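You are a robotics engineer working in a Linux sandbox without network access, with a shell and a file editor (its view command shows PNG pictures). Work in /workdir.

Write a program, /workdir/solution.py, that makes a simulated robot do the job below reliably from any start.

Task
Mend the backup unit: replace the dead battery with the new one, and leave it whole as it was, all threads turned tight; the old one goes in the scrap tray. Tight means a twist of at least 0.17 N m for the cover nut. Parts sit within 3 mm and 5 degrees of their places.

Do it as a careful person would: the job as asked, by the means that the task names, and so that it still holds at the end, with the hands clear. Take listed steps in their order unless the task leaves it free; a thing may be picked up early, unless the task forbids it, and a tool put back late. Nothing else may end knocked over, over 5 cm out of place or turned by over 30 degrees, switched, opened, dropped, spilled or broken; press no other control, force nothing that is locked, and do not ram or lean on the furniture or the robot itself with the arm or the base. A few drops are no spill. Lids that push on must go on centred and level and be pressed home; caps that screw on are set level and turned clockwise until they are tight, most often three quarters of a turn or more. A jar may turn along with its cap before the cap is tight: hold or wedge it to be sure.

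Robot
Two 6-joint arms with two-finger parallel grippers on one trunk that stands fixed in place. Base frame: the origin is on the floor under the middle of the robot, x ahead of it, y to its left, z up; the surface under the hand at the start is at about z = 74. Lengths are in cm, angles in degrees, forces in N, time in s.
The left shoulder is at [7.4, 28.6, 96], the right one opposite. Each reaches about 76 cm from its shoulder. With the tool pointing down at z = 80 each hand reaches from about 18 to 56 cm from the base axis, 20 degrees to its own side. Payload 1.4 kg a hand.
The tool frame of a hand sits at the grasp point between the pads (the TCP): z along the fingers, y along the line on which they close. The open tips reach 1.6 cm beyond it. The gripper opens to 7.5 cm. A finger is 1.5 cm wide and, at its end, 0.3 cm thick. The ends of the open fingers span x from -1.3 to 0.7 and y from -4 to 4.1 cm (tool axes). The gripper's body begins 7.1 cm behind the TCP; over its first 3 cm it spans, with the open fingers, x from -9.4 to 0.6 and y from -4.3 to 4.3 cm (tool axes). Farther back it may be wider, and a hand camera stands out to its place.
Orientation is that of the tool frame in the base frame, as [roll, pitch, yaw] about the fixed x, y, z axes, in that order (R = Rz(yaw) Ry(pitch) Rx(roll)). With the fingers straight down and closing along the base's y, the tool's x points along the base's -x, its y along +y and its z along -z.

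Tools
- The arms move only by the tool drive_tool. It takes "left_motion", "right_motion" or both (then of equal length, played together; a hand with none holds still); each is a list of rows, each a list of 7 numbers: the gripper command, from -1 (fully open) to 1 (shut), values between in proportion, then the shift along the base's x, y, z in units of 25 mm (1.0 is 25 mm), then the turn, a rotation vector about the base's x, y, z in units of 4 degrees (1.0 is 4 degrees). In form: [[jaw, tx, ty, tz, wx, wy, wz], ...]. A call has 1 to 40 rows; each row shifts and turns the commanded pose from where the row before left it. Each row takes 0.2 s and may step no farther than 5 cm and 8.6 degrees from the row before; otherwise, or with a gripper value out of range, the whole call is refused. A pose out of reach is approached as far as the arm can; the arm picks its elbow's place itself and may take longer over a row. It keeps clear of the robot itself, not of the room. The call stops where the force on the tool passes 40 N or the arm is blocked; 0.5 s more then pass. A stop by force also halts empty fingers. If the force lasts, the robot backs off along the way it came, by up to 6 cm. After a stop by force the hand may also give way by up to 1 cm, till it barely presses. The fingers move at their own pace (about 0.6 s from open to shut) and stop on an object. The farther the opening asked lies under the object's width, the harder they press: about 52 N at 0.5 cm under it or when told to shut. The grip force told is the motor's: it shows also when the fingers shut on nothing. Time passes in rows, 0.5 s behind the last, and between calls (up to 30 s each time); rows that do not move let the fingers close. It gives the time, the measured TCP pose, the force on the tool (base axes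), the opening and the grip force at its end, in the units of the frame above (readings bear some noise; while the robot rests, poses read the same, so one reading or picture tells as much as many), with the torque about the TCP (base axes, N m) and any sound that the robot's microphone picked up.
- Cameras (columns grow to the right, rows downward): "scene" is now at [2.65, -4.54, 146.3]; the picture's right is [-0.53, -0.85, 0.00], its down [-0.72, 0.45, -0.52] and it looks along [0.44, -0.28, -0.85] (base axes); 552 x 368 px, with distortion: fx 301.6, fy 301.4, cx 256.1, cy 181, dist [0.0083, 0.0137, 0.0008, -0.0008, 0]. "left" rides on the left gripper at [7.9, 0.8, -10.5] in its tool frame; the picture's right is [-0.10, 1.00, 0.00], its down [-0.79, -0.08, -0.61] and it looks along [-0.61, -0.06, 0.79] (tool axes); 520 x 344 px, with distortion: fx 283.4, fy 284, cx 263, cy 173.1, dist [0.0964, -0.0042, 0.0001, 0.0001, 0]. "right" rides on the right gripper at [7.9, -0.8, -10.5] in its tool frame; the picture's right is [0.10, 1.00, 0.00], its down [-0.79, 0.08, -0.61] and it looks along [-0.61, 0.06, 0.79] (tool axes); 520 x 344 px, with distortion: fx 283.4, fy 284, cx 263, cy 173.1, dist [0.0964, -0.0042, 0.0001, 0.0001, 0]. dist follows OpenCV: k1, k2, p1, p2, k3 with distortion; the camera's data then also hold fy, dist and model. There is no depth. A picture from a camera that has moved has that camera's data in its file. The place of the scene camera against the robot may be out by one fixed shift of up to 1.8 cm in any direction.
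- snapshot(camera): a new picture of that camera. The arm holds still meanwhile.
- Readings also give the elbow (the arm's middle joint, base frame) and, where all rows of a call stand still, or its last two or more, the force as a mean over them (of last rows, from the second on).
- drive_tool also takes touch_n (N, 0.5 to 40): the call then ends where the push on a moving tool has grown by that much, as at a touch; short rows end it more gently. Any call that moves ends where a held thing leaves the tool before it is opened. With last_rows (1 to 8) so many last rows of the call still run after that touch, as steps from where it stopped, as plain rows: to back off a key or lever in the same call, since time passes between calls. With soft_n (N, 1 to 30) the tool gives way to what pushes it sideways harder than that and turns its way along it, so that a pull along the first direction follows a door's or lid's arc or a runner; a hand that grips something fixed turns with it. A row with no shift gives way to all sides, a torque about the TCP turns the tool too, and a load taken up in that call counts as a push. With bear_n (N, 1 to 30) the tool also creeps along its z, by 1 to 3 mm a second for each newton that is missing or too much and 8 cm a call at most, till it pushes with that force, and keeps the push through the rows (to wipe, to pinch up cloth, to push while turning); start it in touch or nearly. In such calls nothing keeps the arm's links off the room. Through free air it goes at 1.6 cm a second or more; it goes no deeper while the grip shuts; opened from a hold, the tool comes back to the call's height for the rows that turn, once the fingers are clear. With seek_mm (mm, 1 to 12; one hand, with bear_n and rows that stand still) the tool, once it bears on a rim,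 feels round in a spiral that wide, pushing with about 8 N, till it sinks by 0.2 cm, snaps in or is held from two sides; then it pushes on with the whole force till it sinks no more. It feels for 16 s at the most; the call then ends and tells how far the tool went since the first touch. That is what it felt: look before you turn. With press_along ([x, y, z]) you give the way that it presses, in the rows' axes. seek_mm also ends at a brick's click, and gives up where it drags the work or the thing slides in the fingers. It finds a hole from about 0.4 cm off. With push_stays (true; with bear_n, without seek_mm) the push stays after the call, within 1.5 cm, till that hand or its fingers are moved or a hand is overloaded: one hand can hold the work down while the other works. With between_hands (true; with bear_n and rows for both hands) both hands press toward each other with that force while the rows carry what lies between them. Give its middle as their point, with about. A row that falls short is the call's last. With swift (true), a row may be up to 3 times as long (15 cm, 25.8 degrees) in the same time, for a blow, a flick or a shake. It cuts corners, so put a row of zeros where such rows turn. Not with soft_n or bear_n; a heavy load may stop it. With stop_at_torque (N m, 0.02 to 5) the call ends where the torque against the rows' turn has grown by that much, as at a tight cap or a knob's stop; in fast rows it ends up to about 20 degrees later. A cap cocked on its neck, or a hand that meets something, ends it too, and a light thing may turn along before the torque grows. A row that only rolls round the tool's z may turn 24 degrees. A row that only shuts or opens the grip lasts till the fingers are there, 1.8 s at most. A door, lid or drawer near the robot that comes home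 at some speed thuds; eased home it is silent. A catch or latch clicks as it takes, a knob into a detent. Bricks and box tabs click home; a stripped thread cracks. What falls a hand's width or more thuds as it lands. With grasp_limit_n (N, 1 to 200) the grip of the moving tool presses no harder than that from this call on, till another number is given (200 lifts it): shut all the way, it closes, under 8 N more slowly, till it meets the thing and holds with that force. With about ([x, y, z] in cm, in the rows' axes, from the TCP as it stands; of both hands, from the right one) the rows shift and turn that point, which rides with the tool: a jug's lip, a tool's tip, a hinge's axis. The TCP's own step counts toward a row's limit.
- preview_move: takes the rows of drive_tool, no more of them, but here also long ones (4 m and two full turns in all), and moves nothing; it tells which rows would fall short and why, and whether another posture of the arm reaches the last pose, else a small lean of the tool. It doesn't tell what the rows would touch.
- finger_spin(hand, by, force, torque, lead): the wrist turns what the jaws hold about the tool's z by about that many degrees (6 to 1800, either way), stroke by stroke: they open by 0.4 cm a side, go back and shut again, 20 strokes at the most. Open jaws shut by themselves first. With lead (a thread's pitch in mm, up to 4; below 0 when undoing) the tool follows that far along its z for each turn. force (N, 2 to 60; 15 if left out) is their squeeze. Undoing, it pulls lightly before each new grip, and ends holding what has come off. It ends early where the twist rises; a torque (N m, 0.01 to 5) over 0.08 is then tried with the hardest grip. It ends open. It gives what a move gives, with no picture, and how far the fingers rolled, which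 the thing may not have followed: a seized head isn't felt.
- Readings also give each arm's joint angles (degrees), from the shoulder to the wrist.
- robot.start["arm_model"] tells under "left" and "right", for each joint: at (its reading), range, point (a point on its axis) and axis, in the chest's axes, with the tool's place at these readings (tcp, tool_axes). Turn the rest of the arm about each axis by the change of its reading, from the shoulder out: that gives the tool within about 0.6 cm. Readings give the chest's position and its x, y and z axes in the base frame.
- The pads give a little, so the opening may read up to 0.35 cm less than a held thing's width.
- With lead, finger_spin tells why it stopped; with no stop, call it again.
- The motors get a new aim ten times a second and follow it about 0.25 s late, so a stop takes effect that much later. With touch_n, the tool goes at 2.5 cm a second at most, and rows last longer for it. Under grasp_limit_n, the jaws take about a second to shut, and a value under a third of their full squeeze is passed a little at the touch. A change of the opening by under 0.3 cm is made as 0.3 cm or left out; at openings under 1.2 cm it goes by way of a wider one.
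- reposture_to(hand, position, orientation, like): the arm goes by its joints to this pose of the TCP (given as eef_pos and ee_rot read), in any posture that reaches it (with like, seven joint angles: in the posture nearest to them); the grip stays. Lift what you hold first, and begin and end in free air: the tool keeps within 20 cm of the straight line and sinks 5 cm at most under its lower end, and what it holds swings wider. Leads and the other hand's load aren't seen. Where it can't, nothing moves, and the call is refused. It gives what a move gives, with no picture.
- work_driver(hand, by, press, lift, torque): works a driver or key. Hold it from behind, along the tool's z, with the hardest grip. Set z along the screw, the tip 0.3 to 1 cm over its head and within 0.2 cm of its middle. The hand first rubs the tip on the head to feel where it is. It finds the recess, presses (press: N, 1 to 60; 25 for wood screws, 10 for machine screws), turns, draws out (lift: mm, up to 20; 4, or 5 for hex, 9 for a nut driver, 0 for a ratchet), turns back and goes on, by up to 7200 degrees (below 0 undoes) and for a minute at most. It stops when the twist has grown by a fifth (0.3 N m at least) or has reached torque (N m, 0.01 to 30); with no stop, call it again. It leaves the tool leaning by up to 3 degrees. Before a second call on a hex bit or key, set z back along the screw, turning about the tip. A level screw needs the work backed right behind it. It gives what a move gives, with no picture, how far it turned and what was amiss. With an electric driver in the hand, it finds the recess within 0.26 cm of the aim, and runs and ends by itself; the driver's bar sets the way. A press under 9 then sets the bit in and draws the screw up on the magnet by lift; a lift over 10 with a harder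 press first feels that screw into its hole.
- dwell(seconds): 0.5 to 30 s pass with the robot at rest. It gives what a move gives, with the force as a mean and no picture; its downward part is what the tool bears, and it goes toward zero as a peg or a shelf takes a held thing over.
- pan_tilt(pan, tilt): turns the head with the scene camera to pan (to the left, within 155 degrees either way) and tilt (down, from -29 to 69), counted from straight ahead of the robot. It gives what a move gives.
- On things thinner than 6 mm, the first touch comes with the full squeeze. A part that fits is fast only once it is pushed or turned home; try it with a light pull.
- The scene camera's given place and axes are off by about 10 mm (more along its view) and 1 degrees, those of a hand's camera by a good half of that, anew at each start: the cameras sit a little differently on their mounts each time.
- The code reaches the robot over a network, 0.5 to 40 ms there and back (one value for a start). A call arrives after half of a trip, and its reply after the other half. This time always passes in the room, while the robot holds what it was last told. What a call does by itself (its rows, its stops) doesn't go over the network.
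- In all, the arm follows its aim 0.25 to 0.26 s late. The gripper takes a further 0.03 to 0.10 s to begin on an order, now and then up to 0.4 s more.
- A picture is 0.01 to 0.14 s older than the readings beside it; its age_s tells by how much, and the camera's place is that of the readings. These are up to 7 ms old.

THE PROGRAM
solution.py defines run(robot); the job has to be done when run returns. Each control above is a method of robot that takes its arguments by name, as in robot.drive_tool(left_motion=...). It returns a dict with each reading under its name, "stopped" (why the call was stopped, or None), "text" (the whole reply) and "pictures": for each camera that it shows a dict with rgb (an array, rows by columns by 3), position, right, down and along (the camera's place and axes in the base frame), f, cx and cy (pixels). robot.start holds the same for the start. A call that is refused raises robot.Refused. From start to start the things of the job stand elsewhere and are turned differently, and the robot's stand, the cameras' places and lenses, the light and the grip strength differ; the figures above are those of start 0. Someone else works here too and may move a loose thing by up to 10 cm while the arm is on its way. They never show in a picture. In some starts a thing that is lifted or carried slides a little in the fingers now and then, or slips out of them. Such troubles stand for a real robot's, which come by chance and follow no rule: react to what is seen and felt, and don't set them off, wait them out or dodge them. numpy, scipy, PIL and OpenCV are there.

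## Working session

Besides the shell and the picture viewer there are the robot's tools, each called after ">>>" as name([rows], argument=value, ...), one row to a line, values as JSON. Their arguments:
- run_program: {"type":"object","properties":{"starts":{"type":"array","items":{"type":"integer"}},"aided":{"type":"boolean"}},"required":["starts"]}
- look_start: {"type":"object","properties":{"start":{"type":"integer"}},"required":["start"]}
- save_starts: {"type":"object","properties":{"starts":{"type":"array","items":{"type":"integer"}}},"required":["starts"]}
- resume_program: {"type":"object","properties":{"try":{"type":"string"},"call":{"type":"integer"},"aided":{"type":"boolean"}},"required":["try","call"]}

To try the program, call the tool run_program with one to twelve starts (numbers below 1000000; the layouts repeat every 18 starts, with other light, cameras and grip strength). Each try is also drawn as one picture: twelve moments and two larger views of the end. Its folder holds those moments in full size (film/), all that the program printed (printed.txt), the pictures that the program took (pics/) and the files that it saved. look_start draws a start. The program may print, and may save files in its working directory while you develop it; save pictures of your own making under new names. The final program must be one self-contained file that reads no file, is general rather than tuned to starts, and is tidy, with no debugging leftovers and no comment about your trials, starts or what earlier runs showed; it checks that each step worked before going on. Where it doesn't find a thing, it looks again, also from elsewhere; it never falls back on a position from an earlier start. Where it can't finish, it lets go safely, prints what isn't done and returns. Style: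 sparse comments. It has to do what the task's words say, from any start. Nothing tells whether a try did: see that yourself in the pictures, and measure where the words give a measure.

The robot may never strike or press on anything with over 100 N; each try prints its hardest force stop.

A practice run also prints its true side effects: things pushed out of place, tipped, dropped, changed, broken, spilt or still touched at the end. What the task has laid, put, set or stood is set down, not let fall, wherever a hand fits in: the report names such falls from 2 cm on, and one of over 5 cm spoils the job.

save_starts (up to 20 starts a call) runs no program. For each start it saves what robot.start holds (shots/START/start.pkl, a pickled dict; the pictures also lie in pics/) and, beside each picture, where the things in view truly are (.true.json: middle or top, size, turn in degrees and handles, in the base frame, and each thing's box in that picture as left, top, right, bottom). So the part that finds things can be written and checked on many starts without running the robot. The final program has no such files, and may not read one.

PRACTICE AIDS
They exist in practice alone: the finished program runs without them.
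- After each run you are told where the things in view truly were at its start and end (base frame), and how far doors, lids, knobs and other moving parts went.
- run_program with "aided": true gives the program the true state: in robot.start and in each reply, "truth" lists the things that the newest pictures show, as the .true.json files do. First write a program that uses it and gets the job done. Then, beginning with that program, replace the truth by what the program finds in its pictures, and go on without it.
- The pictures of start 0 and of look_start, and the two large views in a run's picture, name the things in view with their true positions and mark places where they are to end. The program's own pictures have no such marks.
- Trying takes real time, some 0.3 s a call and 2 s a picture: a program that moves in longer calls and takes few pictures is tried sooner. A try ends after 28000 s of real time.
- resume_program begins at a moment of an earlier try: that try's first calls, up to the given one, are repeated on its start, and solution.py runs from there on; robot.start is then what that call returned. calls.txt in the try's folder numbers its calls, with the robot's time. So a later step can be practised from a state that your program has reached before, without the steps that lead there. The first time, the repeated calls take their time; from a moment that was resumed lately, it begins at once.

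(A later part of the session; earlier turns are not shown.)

```bash
cd /workdir && cp -r src tmp/src_035 && python tmp/sm.py 035_ | grep -v " push\| do [0-9.]* True False\|route .* NONE" | cut -c1-150
```

```text
## 035_start36
 s0 51 105 see scrap tray 0.40 fit 0.55 226 like 0.49 [ 0.64 1.27 0.27 -0.25 0.43 3.01] err [-0.16 -0.29 0.27 0.41]
 s0 51 105 see scrap tray 1.50 fit 0.58 223 like 0.50 [ 0.62 1.3 0.29 -0.42 0.52 3.01] err [-0.18 -0.26 0.29 0.41]
 s12 448 743 rubbed [ 0.04 0.01 0.45 0.19 0.12 -0.11] [-1.8 -0.9 -2.7]
 s12 580 982 do 2253.17 False True [-0.06 -0.03 -0.22 -0.46 0.56 0.02] [ 3. -1.3 2.7] [0.19 0.15 0.37] 2.27
 s13 587 991 see right nut 0.40 fit 0.79 77 like 0.49 [-0.04 -0.01 0.01 -0.03 -0. 0.03] err [-0.2 0.14 0. 99.11]
 s13 604 1013 rubbed [ 0.06 0.14 1.02 0.31 -0.23 0.09] [1.1 1.4 0.2]
 s13 609 1018 above right nut 1 (0, 0) [-0.01 0.01 1.59 -0.36 0.82 0.15]
 s13 611 1023 rubbed [ 0.15 0.03 0.47 0.08 -0.32 -0.12] [ 3.7 0.7 -3.5]
 s13 673 1175 do 2223.13 False True [-0.07 -0.05 -0.2 -0.52 0.44 0.01] [-0.6 -3. 3.3] [0.16 0.03 0.41] 2.24
## 035_start38
 s1 57 110 gauge new battery fit 0.40 104 in tool [ 0.05 0. 0.02 0.21 0.31 -0.11] width 4.29 [39.84 34.66 35.12]
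 s10 350 598 seat clamp bar 0.78 [-0.05 -0.04 0.02 2.57 0.41 0.1 ]
 s12 394 661 rubbed [ 0.12 -0.02 0.76 0.04 -0.23 0.03] [ 0.6 -0.4 -0.1]
 s12 400 666 above left nut 1 (0, 0) [0.02 0.06 1.62 0.01 0.44 0.05]
 s12 402 672 rubbed [ 0.19 0.04 0.51 0.05 -0.29 -0.07] [ 6.9 -0.8 -3.6]
 s12 489 849 do 2336.95 False True [ 0.02 0.05 -0.11 -0.39 0.01 0.01] [-0.1 -0.5 0.5] [-0.07 -0.16 0.4 ] 2.28
 s13 572 1018 do 2242.72 False True [-0.04 0.02 -0.18 -0.18 0.68 0.01] [-2. -2.6 0.3] [ 0.27 -0.15 0.45] 2.28
## 035_start42
 s0 46 85 see scrap tray 0.40 fit 0.75 214 like 0.72 [-1.25 -0.03 -0.15 -0.21 0.38 -0.33] err [ 0.13 -0.14 -0.1 -179.32]
 s1 59 104 gauge new battery fit 0.94 46 in tool [-0.47 0.01 -0.07 0.02 1.2 -0.08] width 4.28 [44.48 38.68 38.6 ]
 s1 60 106 STOPPED stopped in row 5 (right hand): the held thing left the tool; the commanded pose is now the measured one
 s1 60 106 DROPPED new battery [ 19.13 -34.61 12.8 -0.34 -2.66 99.54]
 s1 62 109 TROUBLE the new battery is not where it was
 s1 71 151 see new battery 0.40 fit 0.12 151 like 0.31 [ 0.14 0.49 -0.06 -0.02 -0.07 -0.62] err [ 9.46 1.99 -0.06 0.47]
 s1 71 151 see new battery 1.50 fit 0.31 165 like 0.46 [-2.26 -2.88 -0.05 0.15 0.38 -0.21] err [ 7.08 -1.4 -0.05 0.89]
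 s1 71 151 TROUBLE the new battery is not where it was
 s1 74 158 spot new battery 0.74 (([ 61.38, -11.16, 73.89]), (-11.0)) err [ 0.87 -0.08 -0.11 0.63]
 s3 202 400 see backup unit 0.40 fit 0.87 194 like 0.46 [-0.73 -0.1 0.02 0.11 0.03 3.49] err [0.05 0.23 0.07 0.04]
 s5 301 588 see clamp bar 0.40 fit 0.49 250 like 0.83 [ 0.13 0.08 0.22 0.18 -0.18 -0.39] err [-0.03 0.52 0.21 -0.48]
 s6 311 602 gauge contact bridge fit 0.46 157 in tool [ 0.02 0.01 0.06 -0.09 1.54 0.04] width 3.49 [59.98 50.98 49.8 ]
 s7 345 660 gauge dead battery fit 0.77 167 in tool [ 0.1 0. 0.1 0.06 -3.03 -0.14] width 4.28 [114.89 101.34 99.35]
 s8 365 696 gauge new battery fit 0.52 148 in tool [-0.04 -0.01 0.05 0.05 -0.09 -0.09] width 4.28 [62.51 53.5 53.8 ]
 s8 367 699 gauge new battery fit 0.48 147 in tool [-0.04 -0.01 0.05 -0.02 -0.16 -0.03] width 4.28 [50.5 43.86 42.5 ]
 s9 386 724 gauge contact bridge fit 0.41 159 in tool [-0.04 0. 0.02 0.02 0.68 -0.12] width 3.49 [54.28 46.76 46.71]
 s12 593 1060 do 2364.57 False True [-0.12 0.02 -0.17 -0.34 0.49 -0. ] [-4.1 -1.8 2.1] [ 0.01 -0.05 0.43] 2.29
 s13 617 1093 rubbed [ 0.02 0.07 1. 0.2 -0.35 0.04] [10.2 -3.1 1.7]
 s13 622 1097 above right nut 1 (0, 0) [ 0.05 0.03 1.54 -0.06 0.83 0.01]
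 s13 624 1102 rubbed [ 0.15 0.03 0.38 -0.03 -0.25 0.12] [-0.9 -1. -4.3]
 s13 801 1395 do 2734.10 False True [-0.04 -0.05 -0.14 -0.26 0.16 -0.01] [-2.8 -1.1 0.4] [ 0.1 -0.09 0.38] 2.23
## 035_start44
 s9 364 608 gauge contact bridge fit 0.51 158 in tool [-0.18 0.01 -0.11 0.17 0.1 0.26] width 3.50 [65.84 57.34 57.33]
 s12 562 934 do 2444.67 False True [-0.08 0.1 -0.15 -0. 0.16 0. ] [-4.8 0.8 3.3] [ 0.09 -0.06 0.54] 2.28
 s13 729 1231 do 2360.24 False True [-0.13 0.07 -0.16 -0.04 0.63 -0. ] [-1.6 -0.5 3.3] [0.15 0.14 0.39] 2.28
## 035_start45
 s0 44 84 see scrap tray 0.40 fit 0.66 183 like 0.77 [ 1.32 -1.38 -0.01 -0.31 -0.38 0.73] err [ -0.57 -0.28 -0.01 -179.92]
 s0 46 86 see new battery 0.40 fit 0.87 423 like 0.80 [ 1.39 -0.74 -0.31 -0.47 0.31 1.71] err [ 0.1 -0.05 -0.31 0.77]
 s10 354 640 rubbed [-0.09 -0.01 3.29 -0.04 0.18 -0.21] [ 7.1 2.7 -0.6]
 s12 460 840 do 2199.66 False True [-0.09 0.03 -0.15 -0.16 0.59 0. ] [ 3.8 -0.7 4.3] [0.13 0.23 0.4 ] 2.16
 s13 481 868 rubbed [ 0.05 -0.03 0.55 -0.17 0.01 -0.27] [ 5.2 -2.5 -0.3]
 s13 588 1084 do 2418.47 False True [ 0. -0.05 0.04 -0.18 -0.04 -0. ] [-3.1 -1.7 4.7] [ 0.48 -0.07 0.51] 2.15
## 035_start47
 s0 44 82 see scrap tray 0.40 fit 0.63 191 like 0.68 [ 1.38 -1.12 -0.24 0.09 -0.61 0.96] err [ -0.44 -0.66 -0.19 179.75]
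 s0 46 84 see new battery 0.40 fit 0.88 295 like 0.85 [ 1.46 -0.18 -0.35 0.15 0.09 0.23] err [ 0.27 -0.2 -0.35 -0.33]
 s8 282 538 gauge new battery fit 0.53 89 in tool [-0.01 0. -0.02 0.11 0.18 -0.06] width 4.29 [47.03 40.27 40.73]
 s8 284 540 gauge new battery fit 0.37 87 in tool [ 0. -0. 0. -0.09 0.06 0.13] width 4.29 [26.14 25.63 25.14]
 s12 379 664 rubbed [-0. -0.02 0.47 0.15 -0.2 -0.21] [ 4.7 -0.1 -3.7]
 s12 436 804 do 2230.97 False True [-0.27 -0.08 -0.09 -0.27 0.9 -0. ] [-5.3 -0.6 2.8] [ 0.13 -0.1 0.42] 2.23
 s13 460 835 rubbed [ 0.06 -0.01 0.54 -0.33 0.1 -0.13] [ 5.1 -2.8 -1.3]
 s13 567 1044 do 2404.57 False True [ 0.04 -0.05 -0.06 -0.24 0.42 -0.01] [-5.9 -1.2 0.5] [ 0.26 -0.13 0.41] 2.26
## 035_start48
 s7 293 515 gauge dead battery fit 0.71 167 in tool [ 0.21 -0.01 0.28 0.35 -3.17 -0.59] width 4.29 [97.12 84.15 84.19]
 s12 440 718 rubbed [ 0.01 -0.01 0.51 0.09 0.1 0.05] [ 5.3 -2.8 -0.4]
 s12 557 936 do 2450.93 False True [ 0.05 -0.02 -0.07 -0.23 -0.09 -0. ] [-4.9 -0.3 -0.5] [ 0.11 -0.13 0.43] 2.26
 s13 699 1186 do 2330.41 False True [-0.19 0.02 0.04 -0.05 0.61 -0.01] [-3.4 -0.8 3.4] [0.22 0.05 0.46] 2.26
## 035_start51
 s0 44 87 see scrap tray 0.40 fit 0.57 265 like 0.48 [ 1.07 -0.1 0.2 -0.73 0.39 0.19] err [-0.05 -0.63 0.2 0.23]
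 s0 44 87 see scrap tray 1.50 fit 0.55 266 like 0.48 [ 1.21 -0.13 0.1 -0.41 0.31 0.4 ] err [ 0.09 -0.66 0.1 0.44]
 s5 228 442 gauge clamp bar fit 0.53 229 in tool [-0.06 0. 0. -0.08 1.42 -0.22] width 5.51 [100.08 86.88 87.65]
 s6 249 470 see contact bridge 0.40 fit 0.87 152 like 0.48 [ 0.11 -0.04 0.29 -0.29 -0.09 0.78] err [ 0.15 -0.88 0.18 0.8 ]
 s7 258 491 gauge dead battery fit 0.48 92 in tool [-0.13 -0. -0.09 -0.02 -0.16 0.1 ] width 4.29 [28.26 26.76 24.58]
 s8 277 522 STOPPED stopped in row 4 (left hand): the held thing left the tool; the commanded pose is now the measured one
 s8 277 522 DROPPED new battery [ -4.05 21.27 9.64 -1.44 -11.76 52.44]
 s8 279 524 TROUBLE the new battery is not where it was
 s8 294 581 gauge new battery fit 0.53 192 in tool [-0.09 0. 0.1 -0.03 -0.17 -0.05] width 4.29 [72.89 62.92 63.39]
 s12 397 723 rubbed [ 0.05 0.04 1.07 -0.01 -0.25 -0. ] [ 5.6 -1.6 1.9]
 s12 401 726 above left nut 1 (0, 0) [ 0.02 0.04 1.55 0.32 0.6 -0.05]
 s12 403 732 rubbed [ 0.12 -0.03 0.52 0.01 -0.11 -0.15] [ 8. -0.7 0.5]
 s12 500 916 do 2366.73 False True [-0.02 -0. -0.15 -0.03 0.18 -0.01] [-6. 0. -0.2] [-0.04 -0.13 0.56] 2.28
 s13 522 944 rubbed [ 0.08 -0.12 0.71 -0.12 -0.19 0.01] [ 3.7 -1. 0. ]
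 s13 629 1136 do 2419.33 False True [ 0.01 0.06 -0.13 -0.27 0.15 -0.01] [ 0.1 -0.8 0.2] [ 0.02 -0.07 0.41] 2.28
## 035_start53
 s1 57 109 see new battery 0.40 fit 0.76 267 like 0.84 [ 0.6 -1.67 -0.19 -0.15 -0.29 6.8 ] err [ 0.33 0. -0.19 -1.09]
 s12 430 743 rubbed [ 0.07 -0.03 1.04 -0.17 -0.34 -0.12] [ 1.9 -0.7 -1.4]
 s12 432 745 above left nut 1 (0, 0) [-0.03 0.01 1.87 -0.15 0.18 0.11]
 s12 434 750 rubbed [ 0.07 -0.01 0.51 0.07 0.01 -0.15] [ 5.9 -1.2 -1.1]
 s12 496 893 do 2219.98 False True [-0.07 0. -0.08 0.17 0.28 -0.02] [-5.1 -1.7 1.8] [ 0.3 -0.32 0.48] 2.17
 s13 630 1138 do 2403.71 False True [-0.39 0.13 -0.01 0.58 1.22 -0.02] [ 1.3 -0.9 3.9] [ 0.19 -0.03 0.43] 2.15
## 035_start57
 s1 58 107 see new battery 0.40 fit 0.82 409 like 0.79 [ 0.38 -1.15 -0.01 -0.47 0.54 3.72] err [ 0.18 -0.16 -0.01 -0.91]
 s1 69 126 see new battery 0.40 fit 0.87 417 like 0.80 [ 1.08 0.03 -0.06 -0.37 0.39 4.64] err [ 0.21 -0.16 -0.06 -0.66]
 s1 72 132 see new battery 0.40 fit 0.29 140 like 0.72 [ 0.76 0.06 0.32 -0.15 -0.2 0.73] err [ 0.94 -0.11 0.31 0.07]
 s1 72 132 TROUBLE the new battery is out of reach
 s1 94 168 gauge new battery fit 0.63 117 in tool [ 0.51 0. 0.15 -0.14 0.55 0.06] width 4.29 [63.5 57.28 54.96]
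 s7 331 604 gauge dead battery fit 0.41 93 in tool [ 0.01 0.01 -0.05 0.09 -0.55 -0.15] width 4.29 [34.58 28.86 29.15]
 s8 363 660 see new battery 0.40 fit 0.14 202 like 0.12 [-0.55 -0.02 -0.11 0.03 -0.01 -0.3 ] err [-5.6 1.57 -0.11 -0.26]
 s8 363 660 see new battery 1.50 fit 0.74 180 like 0.77 [ 4.85 -1.72 0.09 0.31 0.41 -0.55] err [-0.18 -0.14 0.09 -0.51]
 s8 363 660 TROUBLE the new battery is out of reach
 s8 375 677 gauge new battery fit 0.42 76 in tool [-0.26 -0. 0.11 -0.09 -0.74 0.04] width 4.29 [25.61 23.79 22.37]
 s8 381 685 rubbed [ 0.14 -0.25 1.56 -0.16 -0.26 -0.35] [ 6.7 -2.5 -7.7]
 s12 473 811 rubbed [ 0.1 -0.07 0.93 -0.17 -0.24 -0.47] [ 5.7 -0.4 0.3]
 s12 477 815 above left nut 1 (0, 0) [ 0.03 0.02 1.56 -0.2 0.87 0.16]
 s12 479 820 rubbed [ 0.09 -0.08 0.75 -0.27 0.01 -0.32] [ 1.9 -0.7 -1.1]
 s12 483 824 above left nut 2 (0, 0) [ 0. 0.03 1.59 0.27 0.98 -0.14]
 s12 485 829 rubbed [ 0.07 -0. 0.94 -0.08 -0.24 -0.06] [ 7.3 -2.1 1.2]
 s12 491 834 above left nut 3 [0.1 0. ] [ 0.03 0.01 1.58 -0.3 -0.6 0.24]
 s12 549 975 do 2191.67 False True [ 0.13 0.01 -0.13 -0.2 0.06 -0. ] [ 0.5 -0.6 3. ] [0. 0.01 0.39] 2.29
 s13 686 1226 do 2298.01 False True [-0.15 0.06 -0.16 0.04 0.33 -0. ] [-5. 0.4 2.2] [-0.03 -0.03 0.48] 2.26
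```

```bash
cd /workdir && grep -v "snap" runs/035_start42/log.txt | sed -n '/STEP 1 /,/STEP 2 /p' | cut -c1-220 | sed 's/  */ /g'; echo; grep -v "snap" runs/035_start51/log.txt | sed -n '/STEP 8 /,/STEP 9 /p' | cut -c1-220 | sed 's/  */ /g' | head -24
```

```text
48 87 === STEP 1 bring the new battery within reach cpu 15
48 87 route new battery r x-3.0 yaw-0 lean60 ->(50,-4,90) c19.7 ; l x0.0 yaw180 lean30 ->(54,24,-116) c19.7
50 95 travel right 1 1 [ 26. 75. 36. 21. 132. 31.] miss [-0.02 0.03 0.61 -0.88 0.16 -0.02]
51 95 see new battery 0.40 fit 0.89 53 like 0.87 [-0.4 -0.09 0. -0.07 0.22 0.17] err [0.21 0.12 0. 0.98]
56 100 reach new battery [ 0.14 0.02 0.34 0.01 0.19 -0.08]
58 104 lift new battery [ 0.38 0.15 1.23 0.18 -1.28 -0.22] [-3.4 -0.8 -8.6]
59 104 gauge new battery fit 0.94 46 in tool [-0.47 0.01 -0.07 0.02 1.2 -0.08] width 4.28 [44.48 38.68 38.6 ]
60 106 STOPPED stopped in row 5 (right hand): the held thing left the tool; the commanded pose is now the measured one
60 106 travel right 3 3 [ 14. 44. 94. 19. 31. -63.] miss [ 11.57 15.57 -45.66 -1.86 94.05 87.53]
60 106 DROPPED new battery [ 19.13 -34.61 12.8 -0.34 -2.66 99.54]
62 109 TROUBLE the new battery is not where it was
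63 112 travel right 0 0 [17. 44. 65. 41. 91. 2.] miss [-0.01 0.15 -0.17 0.02 -0.01 0.07]
65 115 travel right 0 0 [ 18. 15. 129. -14. 93. 2.] miss [-0.13 0.02 -0.28 0.61 -0.04 0.16]
67 118 travel right 0 0 [ 46. 59. 50. 55. 138. 69.] miss [-0.06 -0.54 1.36 -1.4 0.18 -0.47]
68 118 fallen new battery 0.65 (array([69.82, -9.6 , 73.93]), array([ -0.07, -0.07, -10.91]), array([ 23.15, 29.72, -0.87, 0.02, -0.11, 105.58]), array([ 0.52, -0.2 , -0.07, 1.09]))
68 118 route new battery r x-3.0 yaw-0 lean48 ->(50,-4,90) c14.3 ; l x0.0 yaw180 lean30 ->(54,24,-116) c14.3
70 151 travel right 0 1 [ 24. 66. 47. 24. 115. 25.] miss [-0.07 -0.37 0.94 -0.42 0.07 0.02]
71 151 see new battery 0.40 fit 0.12 151 like 0.31 [ 0.14 0.49 -0.06 -0.02 -0.07 -0.62] err [ 9.46 1.99 -0.06 0.47]
71 151 see new battery 1.50 fit 0.31 165 like 0.46 [-2.26 -2.88 -0.05 0.15 0.38 -0.21] err [ 7.08 -1.4 -0.05 0.89]
71 151 TROUBLE the new battery is not where it was
72 157 travel right 1 0 [-55. -5. 92. 75. 90. 0.] miss [-0.02 -0.2 -0.14 -0.01 -0.08 -0.02]
74 158 spot new battery 0.74 (array([ 61.38, -11.16, 73.89]), np.float64(-11.0)) err [ 0.87 -0.08 -0.11 0.63]
74 158 route new battery r x0.0 yaw-0 lean40 ->(48,-2,90) c9.9 ; l x0.0 yaw180 lean30 ->(54,24,-116) c9.9
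76 167 travel right 0 1 [ 23. 54. 66. 25. 111. 28.] miss [ 0.12 0.04 0.03 -0.04 0.02 -0.05]
77 167 see new battery 0.40 fit 0.88 186 like 0.76 [-0.54 0. -0.1 -0.37 0.03 -0.09] err [ 0.34 -0.05 -0.1 0.54]
81 172 reach new battery [ 0.02 0.03 0.06 0.14 -0.17 -0.03]
83 176 lift new battery [ 0.22 0.08 0.74 0.33 -0.51 -0.1 ] [ 0.4 -1.5 -9.1]
84 176 gauge new battery fit 0.79 76 in tool [-0.04 -0. -0.21 -0.04 0.72 0.16] width 4.28 [51.03 38.49 44.36]
85 181 travel right 1 1 [ 26. 44. 83. 32. 54. -57.] miss [-0.05 0.17 -0.46 0.78 -0.05 -0.16]
86 181 gauge new battery fit 0.84 75 in tool [ 0.01 -0. 0.02 0.15 0.14 -0. ] width 4.28 [58.43 50.77 50.44]
88 185 put new battery 0.20 [-0.44 -0.24 0. -0.56 0.62 0.19] [-1.2 -1.3 5.3]
92 189 see new battery 0.40 fit 0.78 190 like 0.81 [ 0.01 0.11 -0.09 0.13 -0.04 0.04] err [ 0.13 0.22 -0.09 0.24]
92 189 route new battery l x0.0 yaw180 lean30 ->(54,24,-116) c2.7
92 189 route dead battery l x0.0 yaw180 lean20 ->(46,10,180) c12.2 ; r x0.0 yaw180 lean30 ->(53,-24,164) c12.2
92 189 route cover l x0.0 yaw90 lean40 ->(66,10,-120) c9.9
92 189 === STEP 2 take off the left nut cpu 69

268 504 === STEP 8 fit the new battery cpu 32
268 504 route new battery l x0.0 yaw-0 lean10 ->(44,18,-97) c1.6
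270 510 travel right 1 0 [-55. -5. 92. 75. 90. 0.] miss [ 0.27 0.38 -0.61 0.4 0.1 -0.09]
271 514 travel left 0 1 [-15. 21. 116. 39. 81. -59.] miss [-0.11 -0.08 -0.1 0.03 0.04 0.01]
272 514 see new battery 0.40 fit 0.91 220 like 0.75 [-0.11 0.04 -0.06 0.15 0.54 -0.04] err [-0.23 -0.68 -0.06 0.53]
273 517 reach new battery [ 0.08 0.01 -0.02 0.12 -0.11 -0.02]
275 520 lift new battery [ 0.07 0.06 0.21 -0.05 -0.49 -0.1 ] [ 0.9 0.3 -8.8]
276 520 gauge new battery fit 0.68 191 in tool [-0.11 -0. 0.02 -0.63 -0.23 0.22] width 4.29 [113.69 100.36 99.48]
277 522 STOPPED stopped in row 4 (left hand): the held thing left the tool; the commanded pose is now the measured one
277 522 travel left 4 4 [ 19. 29. 95. 54. 80. -78.] miss [-33.92 -22.64 22.83 -14.59 1.96 18.77]
277 522 DROPPED new battery [ -4.05 21.27 9.64 -1.44 -11.76 52.44]
279 524 TROUBLE the new battery is not where it was
280 527 travel left 0 0 [-18. -4. 116. 59. 89. -3.] miss [ 0.03 0.08 -0.04 0.06 -0.11 -0.33]
282 531 travel left 0 0 [ -2. 17. 85. 80. 100. 103.] miss [ 0.16 0.21 0.05 -0.01 0.15 0.48]
284 538 travel left 0 0 [ -44. 17. 91. 77. 71. -105.] miss [-0.09 -0.13 0.09 -0.14 0.03 0.18]
285 538 fallen new battery 0.69 (array([38.98, 38.95, 73.9 ]), array([ -1.19, -0.53, -44.76]), array([-19.7 , -7.75, -0.9 , -0.4 , -1.25, 52.22]), array([-0.43, -0.6 , -0.1 , 0.24]))
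285 538 route new battery l x0.0 yaw-0 lean10 ->(44,18,-97) c1.6
287 571 travel left 0 1 [-14. 21. 115. 39. 81. -59.] miss [-0.06 -0.14 -0.15 -0.03 -0.01 0.13]
288 571 see new battery 0.40 fit 0.89 222 like 0.74 [ 0.15 0. -0.05 0.19 0.52 -0.25] err [-0.25 -0.66 -0.05 -0.01]
289 573 reach new battery [ 0.13 0.03 -0.02 0.27 -0.01 -0.15]
291 577 lift new battery [ 0.11 0.04 0.33 0.11 -0.52 0.16] [-0.5 -0.3 -9.1]
292 577 gauge new battery fit 0.68 191 in tool [-0.06 -0. -0.02 -0.17 -0.2 0.08] width 4.29 [109.49 95.79 94.93]
293 581 travel left 4 4 [ 19. 29. 96. 53. 80. -78.] miss [ 0.03 0.03 0.41 -0.06 -0.53 -0.12]
294 581 gauge new battery fit 0.53 192 in tool [-0.09 0. 0.1 -0.03 -0.17 -0.05] width 4.29 [72.89 62.92 63.39]
```

```bash
cd /workdir && cat > tmp/tq.py <<'EOF'
import re,glob,numpy as np
free=[];firm=[];first=[];undo=[]
for f in sorted(glob.glob('/workdir/runs/0[23][4589]_*/log.txt')):
    prev=None
    for l in open(f):
        w=l.split()
        if len(w)>3 and w[2] in('do','undo'):
            v=[[float(x) for x in s.split()] for s in re.findall(r'\[(.*?)\]',l)]
            if w[2]=='do':
                (free if float(w[3])<1700 else firm).append(v[2][2])
            else:
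                undo.append(v[2][2])
for n,a in (('free',free),('undo',undo),('late',firm)): print(n,len(a),np.percentile(a,[0,1,5,25,50,75,95,99,100]))
EOF
python tmp/tq.py; grep -h " do " runs/035_start42/log.txt | tail -22 | sed 's/  */ /g' | cut -c1-140
```

```text
free 409 [-0.14   -0.0092  0.03    0.07    0.08    0.11    0.13    0.15    0.18  ]
undo 617 [-0.18  -0.16  -0.14  -0.11  -0.08  -0.06  -0.028 -0.01   0.01 ]
late 302 [-0.26   -0.1999 -0.16   -0.06    0.07    0.23    0.4495  0.5399  0.61  ]
696 1256 do 2308.44 True False [ 0.02 0.03 -0.06 -0.26 -0.39 -0.01] [-2.9 1.7 -1.7] [-0.01 -0.09 -0.16] 2.14
701 1264 do 2334.10 False False [ 0.05 -0.07 -0.07 -0.34 -0.07 -0.01] [ 6.2 -2.9 0.4] [ 0.2 -0.01 0.19] 2.14
706 1271 do 2354.10 True False [-0.06 -0.1 -0.16 -0.37 -0.03 -0.01] [-4.5 1.6 -0.6] [-0.03 -0.07 -0.13] 2.29
711 1278 do 2374.10 False False [ 0.15 -0.09 -0.1 -0.41 0.1 -0.01] [-9.8 2.4 2.4] [ 0.07 -0.14 0.25] 2.14
716 1284 do 2394.10 True False [-0.06 0.06 -0.12 0.08 -0.09 -0.01] [-5.6 2.6 -0.4] [ 0.01 -0.06 -0.16] 2.29
721 1292 do 2414.10 False False [ 0.08 -0.05 -0.11 -0.34 -0.29 -0.01] [ 9.7 -3.3 0.4] [0.08 0.07 0.23] 2.14
726 1297 do 2434.10 True False [-0.09 0.05 -0.01 -0.01 -0.05 -0.01] [-4.4 1.3 -0.7] [ 0.02 0.07 -0.08] 2.27
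731 1304 do 2454.10 False False [-0.01 -0.02 -0.09 -0.22 0.11 -0.01] [-3.1 1.4 1. ] [-0.22 -0.15 0.14] 2.14
736 1310 do 2474.10 True False [-0.09 -0.01 -0.13 -0.15 -0.05 -0.01] [-4.6 1.9 -1.6] [-0.19 0.05 -0.07] 2.27
741 1318 do 2494.10 False False [-0.02 -0.08 -0.12 -0.45 0.01 -0.01] [ 6.6 -1.6 0.3] [ 0.04 -0.07 0.28] 2.14
746 1323 do 2514.10 True False [-0.1 -0.13 -0.08 -0.54 -0.03 -0.01] [-3.1 2.1 -0.3] [ 0.02 0.01 -0.12] 2.27
751 1330 do 2534.10 False False [ 0.03 -0.04 -0.04 -0.39 0.02 -0.01] [-5.8 1. -0.8] [ 0.09 -0.22 0.08] 2.14
756 1336 do 2554.10 True False [-0.09 0.08 -0.05 0.07 0.2 -0.01] [-7.5 3. -1.4] [ 0.02 0. -0.09] 2.27
761 1343 do 2574.10 False False [-0.04 -0.04 -0.12 -0.14 -0.32 -0.01] [1.8 0. 0.3] [-0.22 0.01 0.04] 2.16
766 1349 do 2594.10 True False [-0.1 -0.05 -0.01 -0.48 -0.08 -0.01] [-6.8 1.8 -1.5] [ 0.01 -0.19 -0.18] 2.27
771 1356 do 2614.10 False False [ 0.03 0. -0.08 -0.3 0.01 -0.01] [-3.2 0.8 0.7] [-0.17 0.04 0.04] 2.16
776 1362 do 2634.10 True False [-0.11 0.13 -0.04 0.26 0.06 -0.01] [-8.3 2.2 -3.2] [ 0.09 -0.22 -0.11] 2.25
781 1369 do 2654.10 False False [ 0.22 -0.15 -0.07 -0.72 -0.36 -0.01] [ 9.1 -3.3 -0.1] [0.12 0.15 0.12] 2.14
786 1375 do 2674.10 True False [-0.06 -0.09 -0.04 -0.31 -0.11 -0.01] [-3.5 1.8 -0.8] [-0.06 0.02 -0.01] 2.23
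791 1382 do 2694.10 False False [-0.13 0.01 -0.19 -0.08 0.38 -0.01] [ 0.1 -1.3 -0.2] [ 0.15 -0.17 0.25] 2.21
796 1387 do 2714.10 True False [-0.07 -0.04 0.04 -0.14 0.04 -0.01] [-6. 1.8 -1.5] [0.06 0. 0.01] 2.21
801 1395 do 2734.10 False True [-0.04 -0.05 -0.14 -0.26 0.16 -0.01] [-2.8 -1.1 0.4] [ 0.1 -0.09 0.38] 2.23
```

>>> run_program(starts=[55,58,59,61,64,67,68,70,71,72,74,78], aided=true)

```text
start 55: the program ran to its end; ended at 1043 s after 566 calls; force stops 0; side effects: none; picture: runs/036_start55/film.png
truly, at the start (base frame, cm): backup unit case middle [49.9, 37.2, 78.9], turned -91.0 degrees; new battery middle [58.3, 1.0, 76.8], turned -102.0 degrees; backup unit cover middle [49.9, 37.2, 81.5], turned -91.0 degrees; cover nut middle [47.0, 44.4, 83.6], turned -91.0 degrees; cover nut middle [46.7, 30.0, 83.6], turned -91.0 degrees; scrap tray top [50.8, -18.9, 74.4], turned -72.0 degrees; scrap tray middle [50.8, -18.9, 75.7], turned -72.0 degrees; folded orange t-shirt middle [50.7, -47.7, 76.9], turned -89.0 degrees; folded orange t-shirt middle [52.5, -48.4, 74.9], turned -91.0 degrees
truly, at the end (base frame, cm): backup unit case middle [49.9, 37.2, 78.9], turned -91.0 degrees; backup unit cover middle [49.8, 37.2, 81.5], turned -91.0 degrees; cover nut middle [47.0, 44.4, 83.6], turned -52.0 degrees; cover nut middle [46.7, 30.0, 83.6], turned -62.0 degrees; dead battery middle [46.4, -20.2, 77.2], turned 119.0 degrees; scrap tray top [50.8, -18.9, 74.4], turned -72.0 degrees; folded orange t-shirt middle [50.7, -47.7, 76.9], turned -89.0 degrees; folded orange t-shirt middle [52.5, -48.4, 74.9], turned -91.0 degrees
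The battery is replaced and the unit is closed.

start 58: the program ran to its end; ended at 1034 s after 562 calls; force stops 0; side effects: none; picture: runs/036_start58/film.png
truly, at the start (base frame, cm): backup unit case middle [41.5, 34.4, 78.9], turned -62.0 degrees; new battery middle [56.4, 0.7, 76.8], turned -168.0 degrees; backup unit cover middle [41.5, 34.4, 81.5], turned -62.0 degrees; cover nut middle [35.4, 39.4, 83.6], turned -62.0 degrees; cover nut middle [42.0, 26.6, 83.6], turned -62.0 degrees; scrap tray top [40.5, -16.5, 74.4], turned -88.0 degrees; scrap tray middle [40.5, -16.5, 75.7], turned -88.0 degrees; screen cloth middle [53.2, 70.2, 74.3], its own corners [[43.7, 59.5, 74.3], [63.4, 60.6, 74.3], [62.3, 80.4, 74.3], [42.6, 79.3, 74.3]], 100% lying open
truly, at the end (base frame, cm): backup unit case middle [41.4, 34.4, 78.9], turned -62.0 degrees; backup unit cover middle [41.3, 34.4, 81.5], turned -62.0 degrees; cover nut middle [35.3, 39.3, 83.6], turned -42.0 degrees; cover nut middle [42.0, 26.6, 83.6], turned -31.0 degrees; dead battery middle [40.0, -16.6, 77.2], turned -9.0 degrees; folded orange t-shirt middle [50.7, -47.7, 76.9], turned -89.0 degrees; folded orange t-shirt middle [52.5, -48.4, 74.9], turned -91.0 degrees
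The battery is replaced and the unit is closed.

start 59: the program ran to its end; ended at 1093 s after 580 calls; force stops 0; side effects: none; picture: runs/036_start59/film.png
truly, at the start (base frame, cm): backup unit case middle [49.9, 29.5, 78.9], turned -61.0 degrees; new battery middle [70.7, -4.6, 76.8], turned -3.0 degrees; backup unit cover middle [49.9, 29.6, 81.5], turned -61.0 degrees; cover nut middle [43.7, 34.3, 83.6], turned -61.0 degrees; cover nut middle [50.7, 21.8, 83.6], turned -61.0 degrees; scrap tray top [53.2, -22.2, 74.4], turned -122.0 degrees; scrap tray middle [53.2, -22.2, 75.7], turned -122.0 degrees
truly, at the end (base frame, cm): backup unit case middle [49.9, 29.6, 78.9], turned -61.0 degrees; backup unit cover middle [49.9, 29.7, 81.5], turned -61.0 degrees; cover nut middle [43.7, 34.4, 83.6], turned -15.0 degrees; cover nut middle [50.7, 21.8, 83.6], turned -64.0 degrees; dead battery middle [52.5, -22.3, 77.2], turned -32.0 degrees
The battery is replaced and the unit is closed.

start 61: the program ran to its end; ended at 1131 s after 641 calls; force stops 0; side effects: none; picture: runs/036_start61/film.png
truly, at the start (base frame, cm): backup unit case middle [49.1, 10.2, 78.9], turned -73.0 degrees; new battery middle [73.8, 11.2, 76.8], turned -47.0 degrees; backup unit cover middle [49.1, 10.2, 81.5], turned -73.0 degrees; cover nut middle [44.0, 16.1, 83.6], turned -73.0 degrees; cover nut middle [48.3, 2.4, 83.6], turned -73.0 degrees; scrap tray top [70.2, -7.0, 74.4], turned -34.0 degrees
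truly, at the end (base frame, cm): backup unit case middle [49.0, 10.2, 78.9], turned -73.0 degrees; backup unit cover middle [48.9, 10.2, 81.5], turned -73.0 degrees; cover nut middle [44.0, 16.2, 83.6], turned -35.0 degrees; cover nut middle [48.1, 2.4, 83.6], turned -48.0 degrees; dead battery middle [68.6, -8.2, 77.2], turned -153.0 degrees; scrap tray top [70.2, -7.0, 74.4], turned -34.0 degrees; screen cloth middle [16.2, 59.0, 74.3], its own corners [[17.2, 44.7, 74.3], [30.3, 59.4, 74.3], [15.5, 72.7, 74.3], [2.4, 57.9, 74.3]], 100% lying open; screwdriver middle [36.4, 74.2, 75.1], turned -135.0 degrees; charger box middle [3.5, -79.2, 75.8], turned -131.0 degrees
The battery is replaced and the unit is closed.

start 64: the program ran to its end; ended at 1161 s after 642 calls; force stops 0; side effects: none; picture: runs/036_start64/film.png
truly, at the start (base frame, cm): backup unit case middle [53.8, 20.4, 78.9], turned -148.0 degrees; new battery middle [59.6, 0.3, 76.8], turned -72.0 degrees; backup unit cover middle [53.8, 20.4, 81.5], turned -148.0 degrees; cover nut middle [58.3, 26.8, 83.6], turned -148.0 degrees; cover nut middle [46.1, 19.2, 83.6], turned -148.0 degrees; scrap tray top [42.3, -15.9, 74.4], turned -84.0 degrees; scrap tray middle [42.3, -15.9, 75.7], turned -84.0 degrees
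truly, at the end (base frame, cm): backup unit case middle [53.8, 20.4, 78.9], turned -148.0 degrees; backup unit cover middle [53.6, 20.4, 81.5], turned -148.0 degrees; cover nut middle [58.2, 26.9, 83.6], turned 81.0 degrees; cover nut middle [46.0, 19.2, 83.6], turned -82.0 degrees; dead battery middle [42.0, -15.9, 77.2], turned 177.0 degrees; folded orange t-shirt middle [50.7, -42.7, 76.9], turned -89.0 degrees; folded orange t-shirt middle [52.5, -43.4, 74.9], turned -91.0 degrees
The battery is replaced and the unit is closed.

start 67: the program ran to its end; ended at 1113 s after 599 calls; force stops 0; side effects: none; picture: runs/036_start67/film.png
truly, at the start (base frame, cm): backup unit case middle [50.9, 18.8, 78.9], turned -74.0 degrees; new battery middle [68.5, 0.2, 76.8], turned -119.0 degrees; backup unit cover middle [50.9, 18.8, 81.5], turned -74.0 degrees; cover nut middle [45.9, 24.8, 83.6], turned -74.0 degrees; cover nut middle [49.9, 11.0, 83.6], turned -74.0 degrees; scrap tray top [60.0, -21.7, 74.4], turned -92.0 degrees; scrap tray middle [60.0, -21.7, 75.7], turned -92.0 degrees
truly, at the end (base frame, cm): backup unit case middle [50.8, 18.7, 78.9], turned -74.0 degrees; backup unit cover middle [50.9, 18.6, 81.5], turned -75.0 degrees; cover nut middle [45.9, 24.8, 83.6], turned 10.0 degrees; cover nut middle [49.9, 11.0, 83.6], turned 176.0 degrees; dead battery middle [59.9, -21.8, 77.2], turned 178.0 degrees; scrap tray top [60.0, -21.7, 74.4], turned -92.0 degrees
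The battery is replaced and the unit is closed.

start 68: the program ran to its end; ended at 323 s after 181 calls; force stops 0; side effects: none; picture: runs/036_start68/film.png
truly, at the start (base frame, cm): backup unit case middle [55.3, 17.8, 78.9], turned -112.0 degrees; new battery middle [73.0, -1.5, 76.8], turned -92.0 degrees; backup unit cover middle [55.3, 17.8, 81.5], turned -112.0 degrees; cover nut middle [55.1, 25.6, 83.6], turned -112.0 degrees; cover nut middle [49.7, 12.3, 83.6], turned -112.0 degrees; scrap tray top [63.1, -17.1, 74.4], turned -88.0 degrees
truly, at the end (base frame, cm): backup unit case middle [55.2, 17.8, 78.9], turned -112.0 degrees; new battery middle [56.5, -1.1, 76.8], turned -180.0 degrees; backup unit cover middle [55.2, 17.8, 81.5], turned -112.0 degrees; cover nut middle [55.8, 22.4, 83.6], turned 105.0 degrees; cover nut middle [49.7, 12.3, 83.6], turned -112.0 degrees; scrap tray top [63.1, -17.1, 74.4], turned -88.0 degrees
Stopped: there is no way to move the left nut. Not done: take off the left nut; take off the right nut; take off the cover; take off the clamp bar; take off the contact bridge; put the dead battery in the scrap tray; fit the new battery; fit the contact bridge; fit the clamp bar; fit the cover; tighten the left nut; tighten the right nut; clear the hands.

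start 70: the program ran to its end; ended at 1034 s after 552 calls; force stops 0; side effects: none; picture: runs/036_start70/film.png
truly, at the start (base frame, cm): backup unit case middle [48.7, 30.8, 78.9], turned -122.0 degrees; new battery middle [63.7, -7.1, 76.8], turned -77.0 degrees; backup unit cover middle [48.7, 30.8, 81.5], turned -122.0 degrees; cover nut middle [49.9, 38.5, 83.6], turned -122.0 degrees; cover nut middle [42.2, 26.4, 83.6], turned -122.0 degrees; scrap tray top [47.1, -17.4, 74.4], turned -99.0 degrees; scrap tray middle [47.1, -17.4, 75.7], turned -99.0 degrees; folded orange t-shirt middle [55.7, -47.7, 76.9], turned -89.0 degrees; folded orange t-shirt middle [57.5, -48.4, 74.9], turned -91.0 degrees
truly, at the end (base frame, cm): backup unit case middle [48.6, 30.9, 78.9], turned -122.0 degrees; backup unit cover middle [48.6, 30.8, 81.5], turned -122.0 degrees; cover nut middle [49.8, 38.6, 83.6], turned -57.0 degrees; cover nut middle [42.1, 26.4, 83.6], turned -76.0 degrees; dead battery middle [47.3, -14.9, 77.2], turned 161.0 degrees; scrap tray top [47.1, -17.4, 74.4], turned -99.0 degrees
The battery is replaced and the unit is closed.

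start 71: the program ran to its end; ended at 1181 s after 630 calls; force stops 0; side effects: none; picture: runs/036_start71/film.png
truly, at the start (base frame, cm): backup unit case middle [52.5, 19.7, 78.9], turned -72.0 degrees; new battery middle [71.9, -8.2, 76.8], turned 147.0 degrees; backup unit cover middle [52.5, 19.7, 81.5], turned -72.0 degrees; cover nut middle [47.3, 25.6, 83.6], turned -72.0 degrees; cover nut middle [51.7, 11.9, 83.6], turned -72.0 degrees; scrap tray top [53.6, -26.1, 74.4], turned -88.0 degrees; scrap tray middle [53.6, -26.1, 75.7], turned -88.0 degrees
truly, at the end (base frame, cm): backup unit case middle [52.5, 19.7, 78.9], turned -73.0 degrees; backup unit cover middle [52.3, 19.8, 81.5], turned -73.0 degrees; cover nut middle [47.4, 25.7, 83.6], turned -32.0 degrees; cover nut middle [51.6, 11.9, 83.6], turned -48.0 degrees; dead battery middle [52.8, -26.1, 77.2], turned 2.0 degrees; scrap tray top [53.6, -26.1, 74.4], turned -88.0 degrees
The battery is replaced and the unit is closed.

start 72: the program ran to its end; ended at 1571 s after 983 calls; force stops 0; side effects: none; picture: runs/036_start72/film.png
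truly, at the start (base frame, cm): backup unit case middle [49.4, -6.7, 78.9], turned -157.0 degrees; new battery middle [31.5, -49.3, 76.8], turned 148.0 degrees; backup unit cover middle [49.4, -6.7, 81.5], turned -157.0 degrees; cover nut middle [54.8, -1.0, 83.6], turned -157.0 degrees; cover nut middle [41.6, -6.6, 83.6], turned -157.0 degrees; scrap tray middle [14.4, -50.8, 75.7], turned -140.0 degrees; backup unit leaflet middle [47.0, -58.8, 87.3], turned -135.0 degrees
truly, at the end (base frame, cm): backup unit case middle [49.4, -6.6, 78.9], turned -157.0 degrees; new battery middle [48.5, -4.6, 77.6], turned -157.0 degrees; clamp bar middle [48.1, -3.7, 81.2], turned -157.0 degrees; backup unit cover middle [49.5, -6.5, 81.5], turned -156.0 degrees; contact bridge middle [49.7, -7.5, 80.3], turned -157.0 degrees; cover nut middle [54.8, -0.9, 83.6], turned -120.0 degrees; cover nut middle [41.5, -6.5, 83.6], turned 115.0 degrees; dead battery middle [14.2, -50.2, 77.2], turned 130.0 degrees; scrap tray middle [14.4, -50.8, 75.7], turned -140.0 degrees; backup unit leaflet middle [47.0, -58.8, 87.3], turned -135.0 degrees; folded orange t-shirt middle [-5.0, -69.6, 76.9], turned -134.0 degrees; folded orange t-shirt middle [-4.2, -71.3, 74.9], turned -136.0 degrees
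The battery is replaced and the unit is closed.

start 74: the program ran to its end; ended at 1130 s after 627 calls; force stops 0; side effects: none; picture: runs/036_start74/film.png
truly, at the start (base frame, cm): backup unit case middle [50.8, 20.7, 78.9], turned -62.0 degrees; new battery middle [56.7, 1.4, 76.8], turned -100.0 degrees; backup unit cover middle [50.8, 20.7, 81.5], turned -62.0 degrees; cover nut middle [44.6, 25.6, 83.6], turned -62.0 degrees; cover nut middle [51.5, 12.9, 83.6], turned -62.0 degrees; scrap tray top [41.3, -10.6, 74.4], turned -83.0 degrees; scrap tray middle [41.3, -10.6, 75.7], turned -83.0 degrees
truly, at the end (base frame, cm): backup unit case middle [50.8, 20.7, 78.9], turned -62.0 degrees; backup unit cover middle [50.7, 20.7, 81.5], turned -62.0 degrees; cover nut middle [44.6, 25.6, 83.6], turned -13.0 degrees; cover nut middle [51.4, 12.9, 83.6], turned -28.0 degrees; dead battery middle [41.0, -10.5, 77.2], turned -4.0 degrees; folded orange t-shirt middle [50.7, -42.7, 76.9], turned -89.0 degrees; folded orange t-shirt middle [52.5, -43.4, 74.9], turned -91.0 degrees
The battery is replaced and the unit is closed.

start 78: the program ran to its end; ended at 1131 s after 629 calls; force stops 0; side effects: none; picture: runs/036_start78/film.png
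truly, at the start (base frame, cm): backup unit case middle [55.4, 23.2, 78.9], turned -117.0 degrees; new battery middle [71.9, -11.1, 76.8], turned -25.0 degrees; backup unit cover middle [55.4, 23.2, 81.5], turned -117.0 degrees; cover nut middle [55.9, 31.0, 83.6], turned -117.0 degrees; cover nut middle [49.4, 18.2, 83.6], turned -117.0 degrees; scrap tray top [52.9, -24.1, 74.4], turned -107.0 degrees; scrap tray middle [52.9, -24.1, 75.7], turned -107.0 degrees
truly, at the end (base frame, cm): backup unit case middle [55.3, 23.2, 78.9], turned -116.0 degrees; backup unit cover middle [55.2, 23.2, 81.5], turned -116.0 degrees; cover nut middle [55.8, 31.0, 83.6], turned -105.0 degrees; cover nut middle [49.4, 18.1, 83.6], turned -80.0 degrees; dead battery middle [52.3, -24.2, 77.2], turned 164.0 degrees
The battery is replaced and the unit is closed.
```

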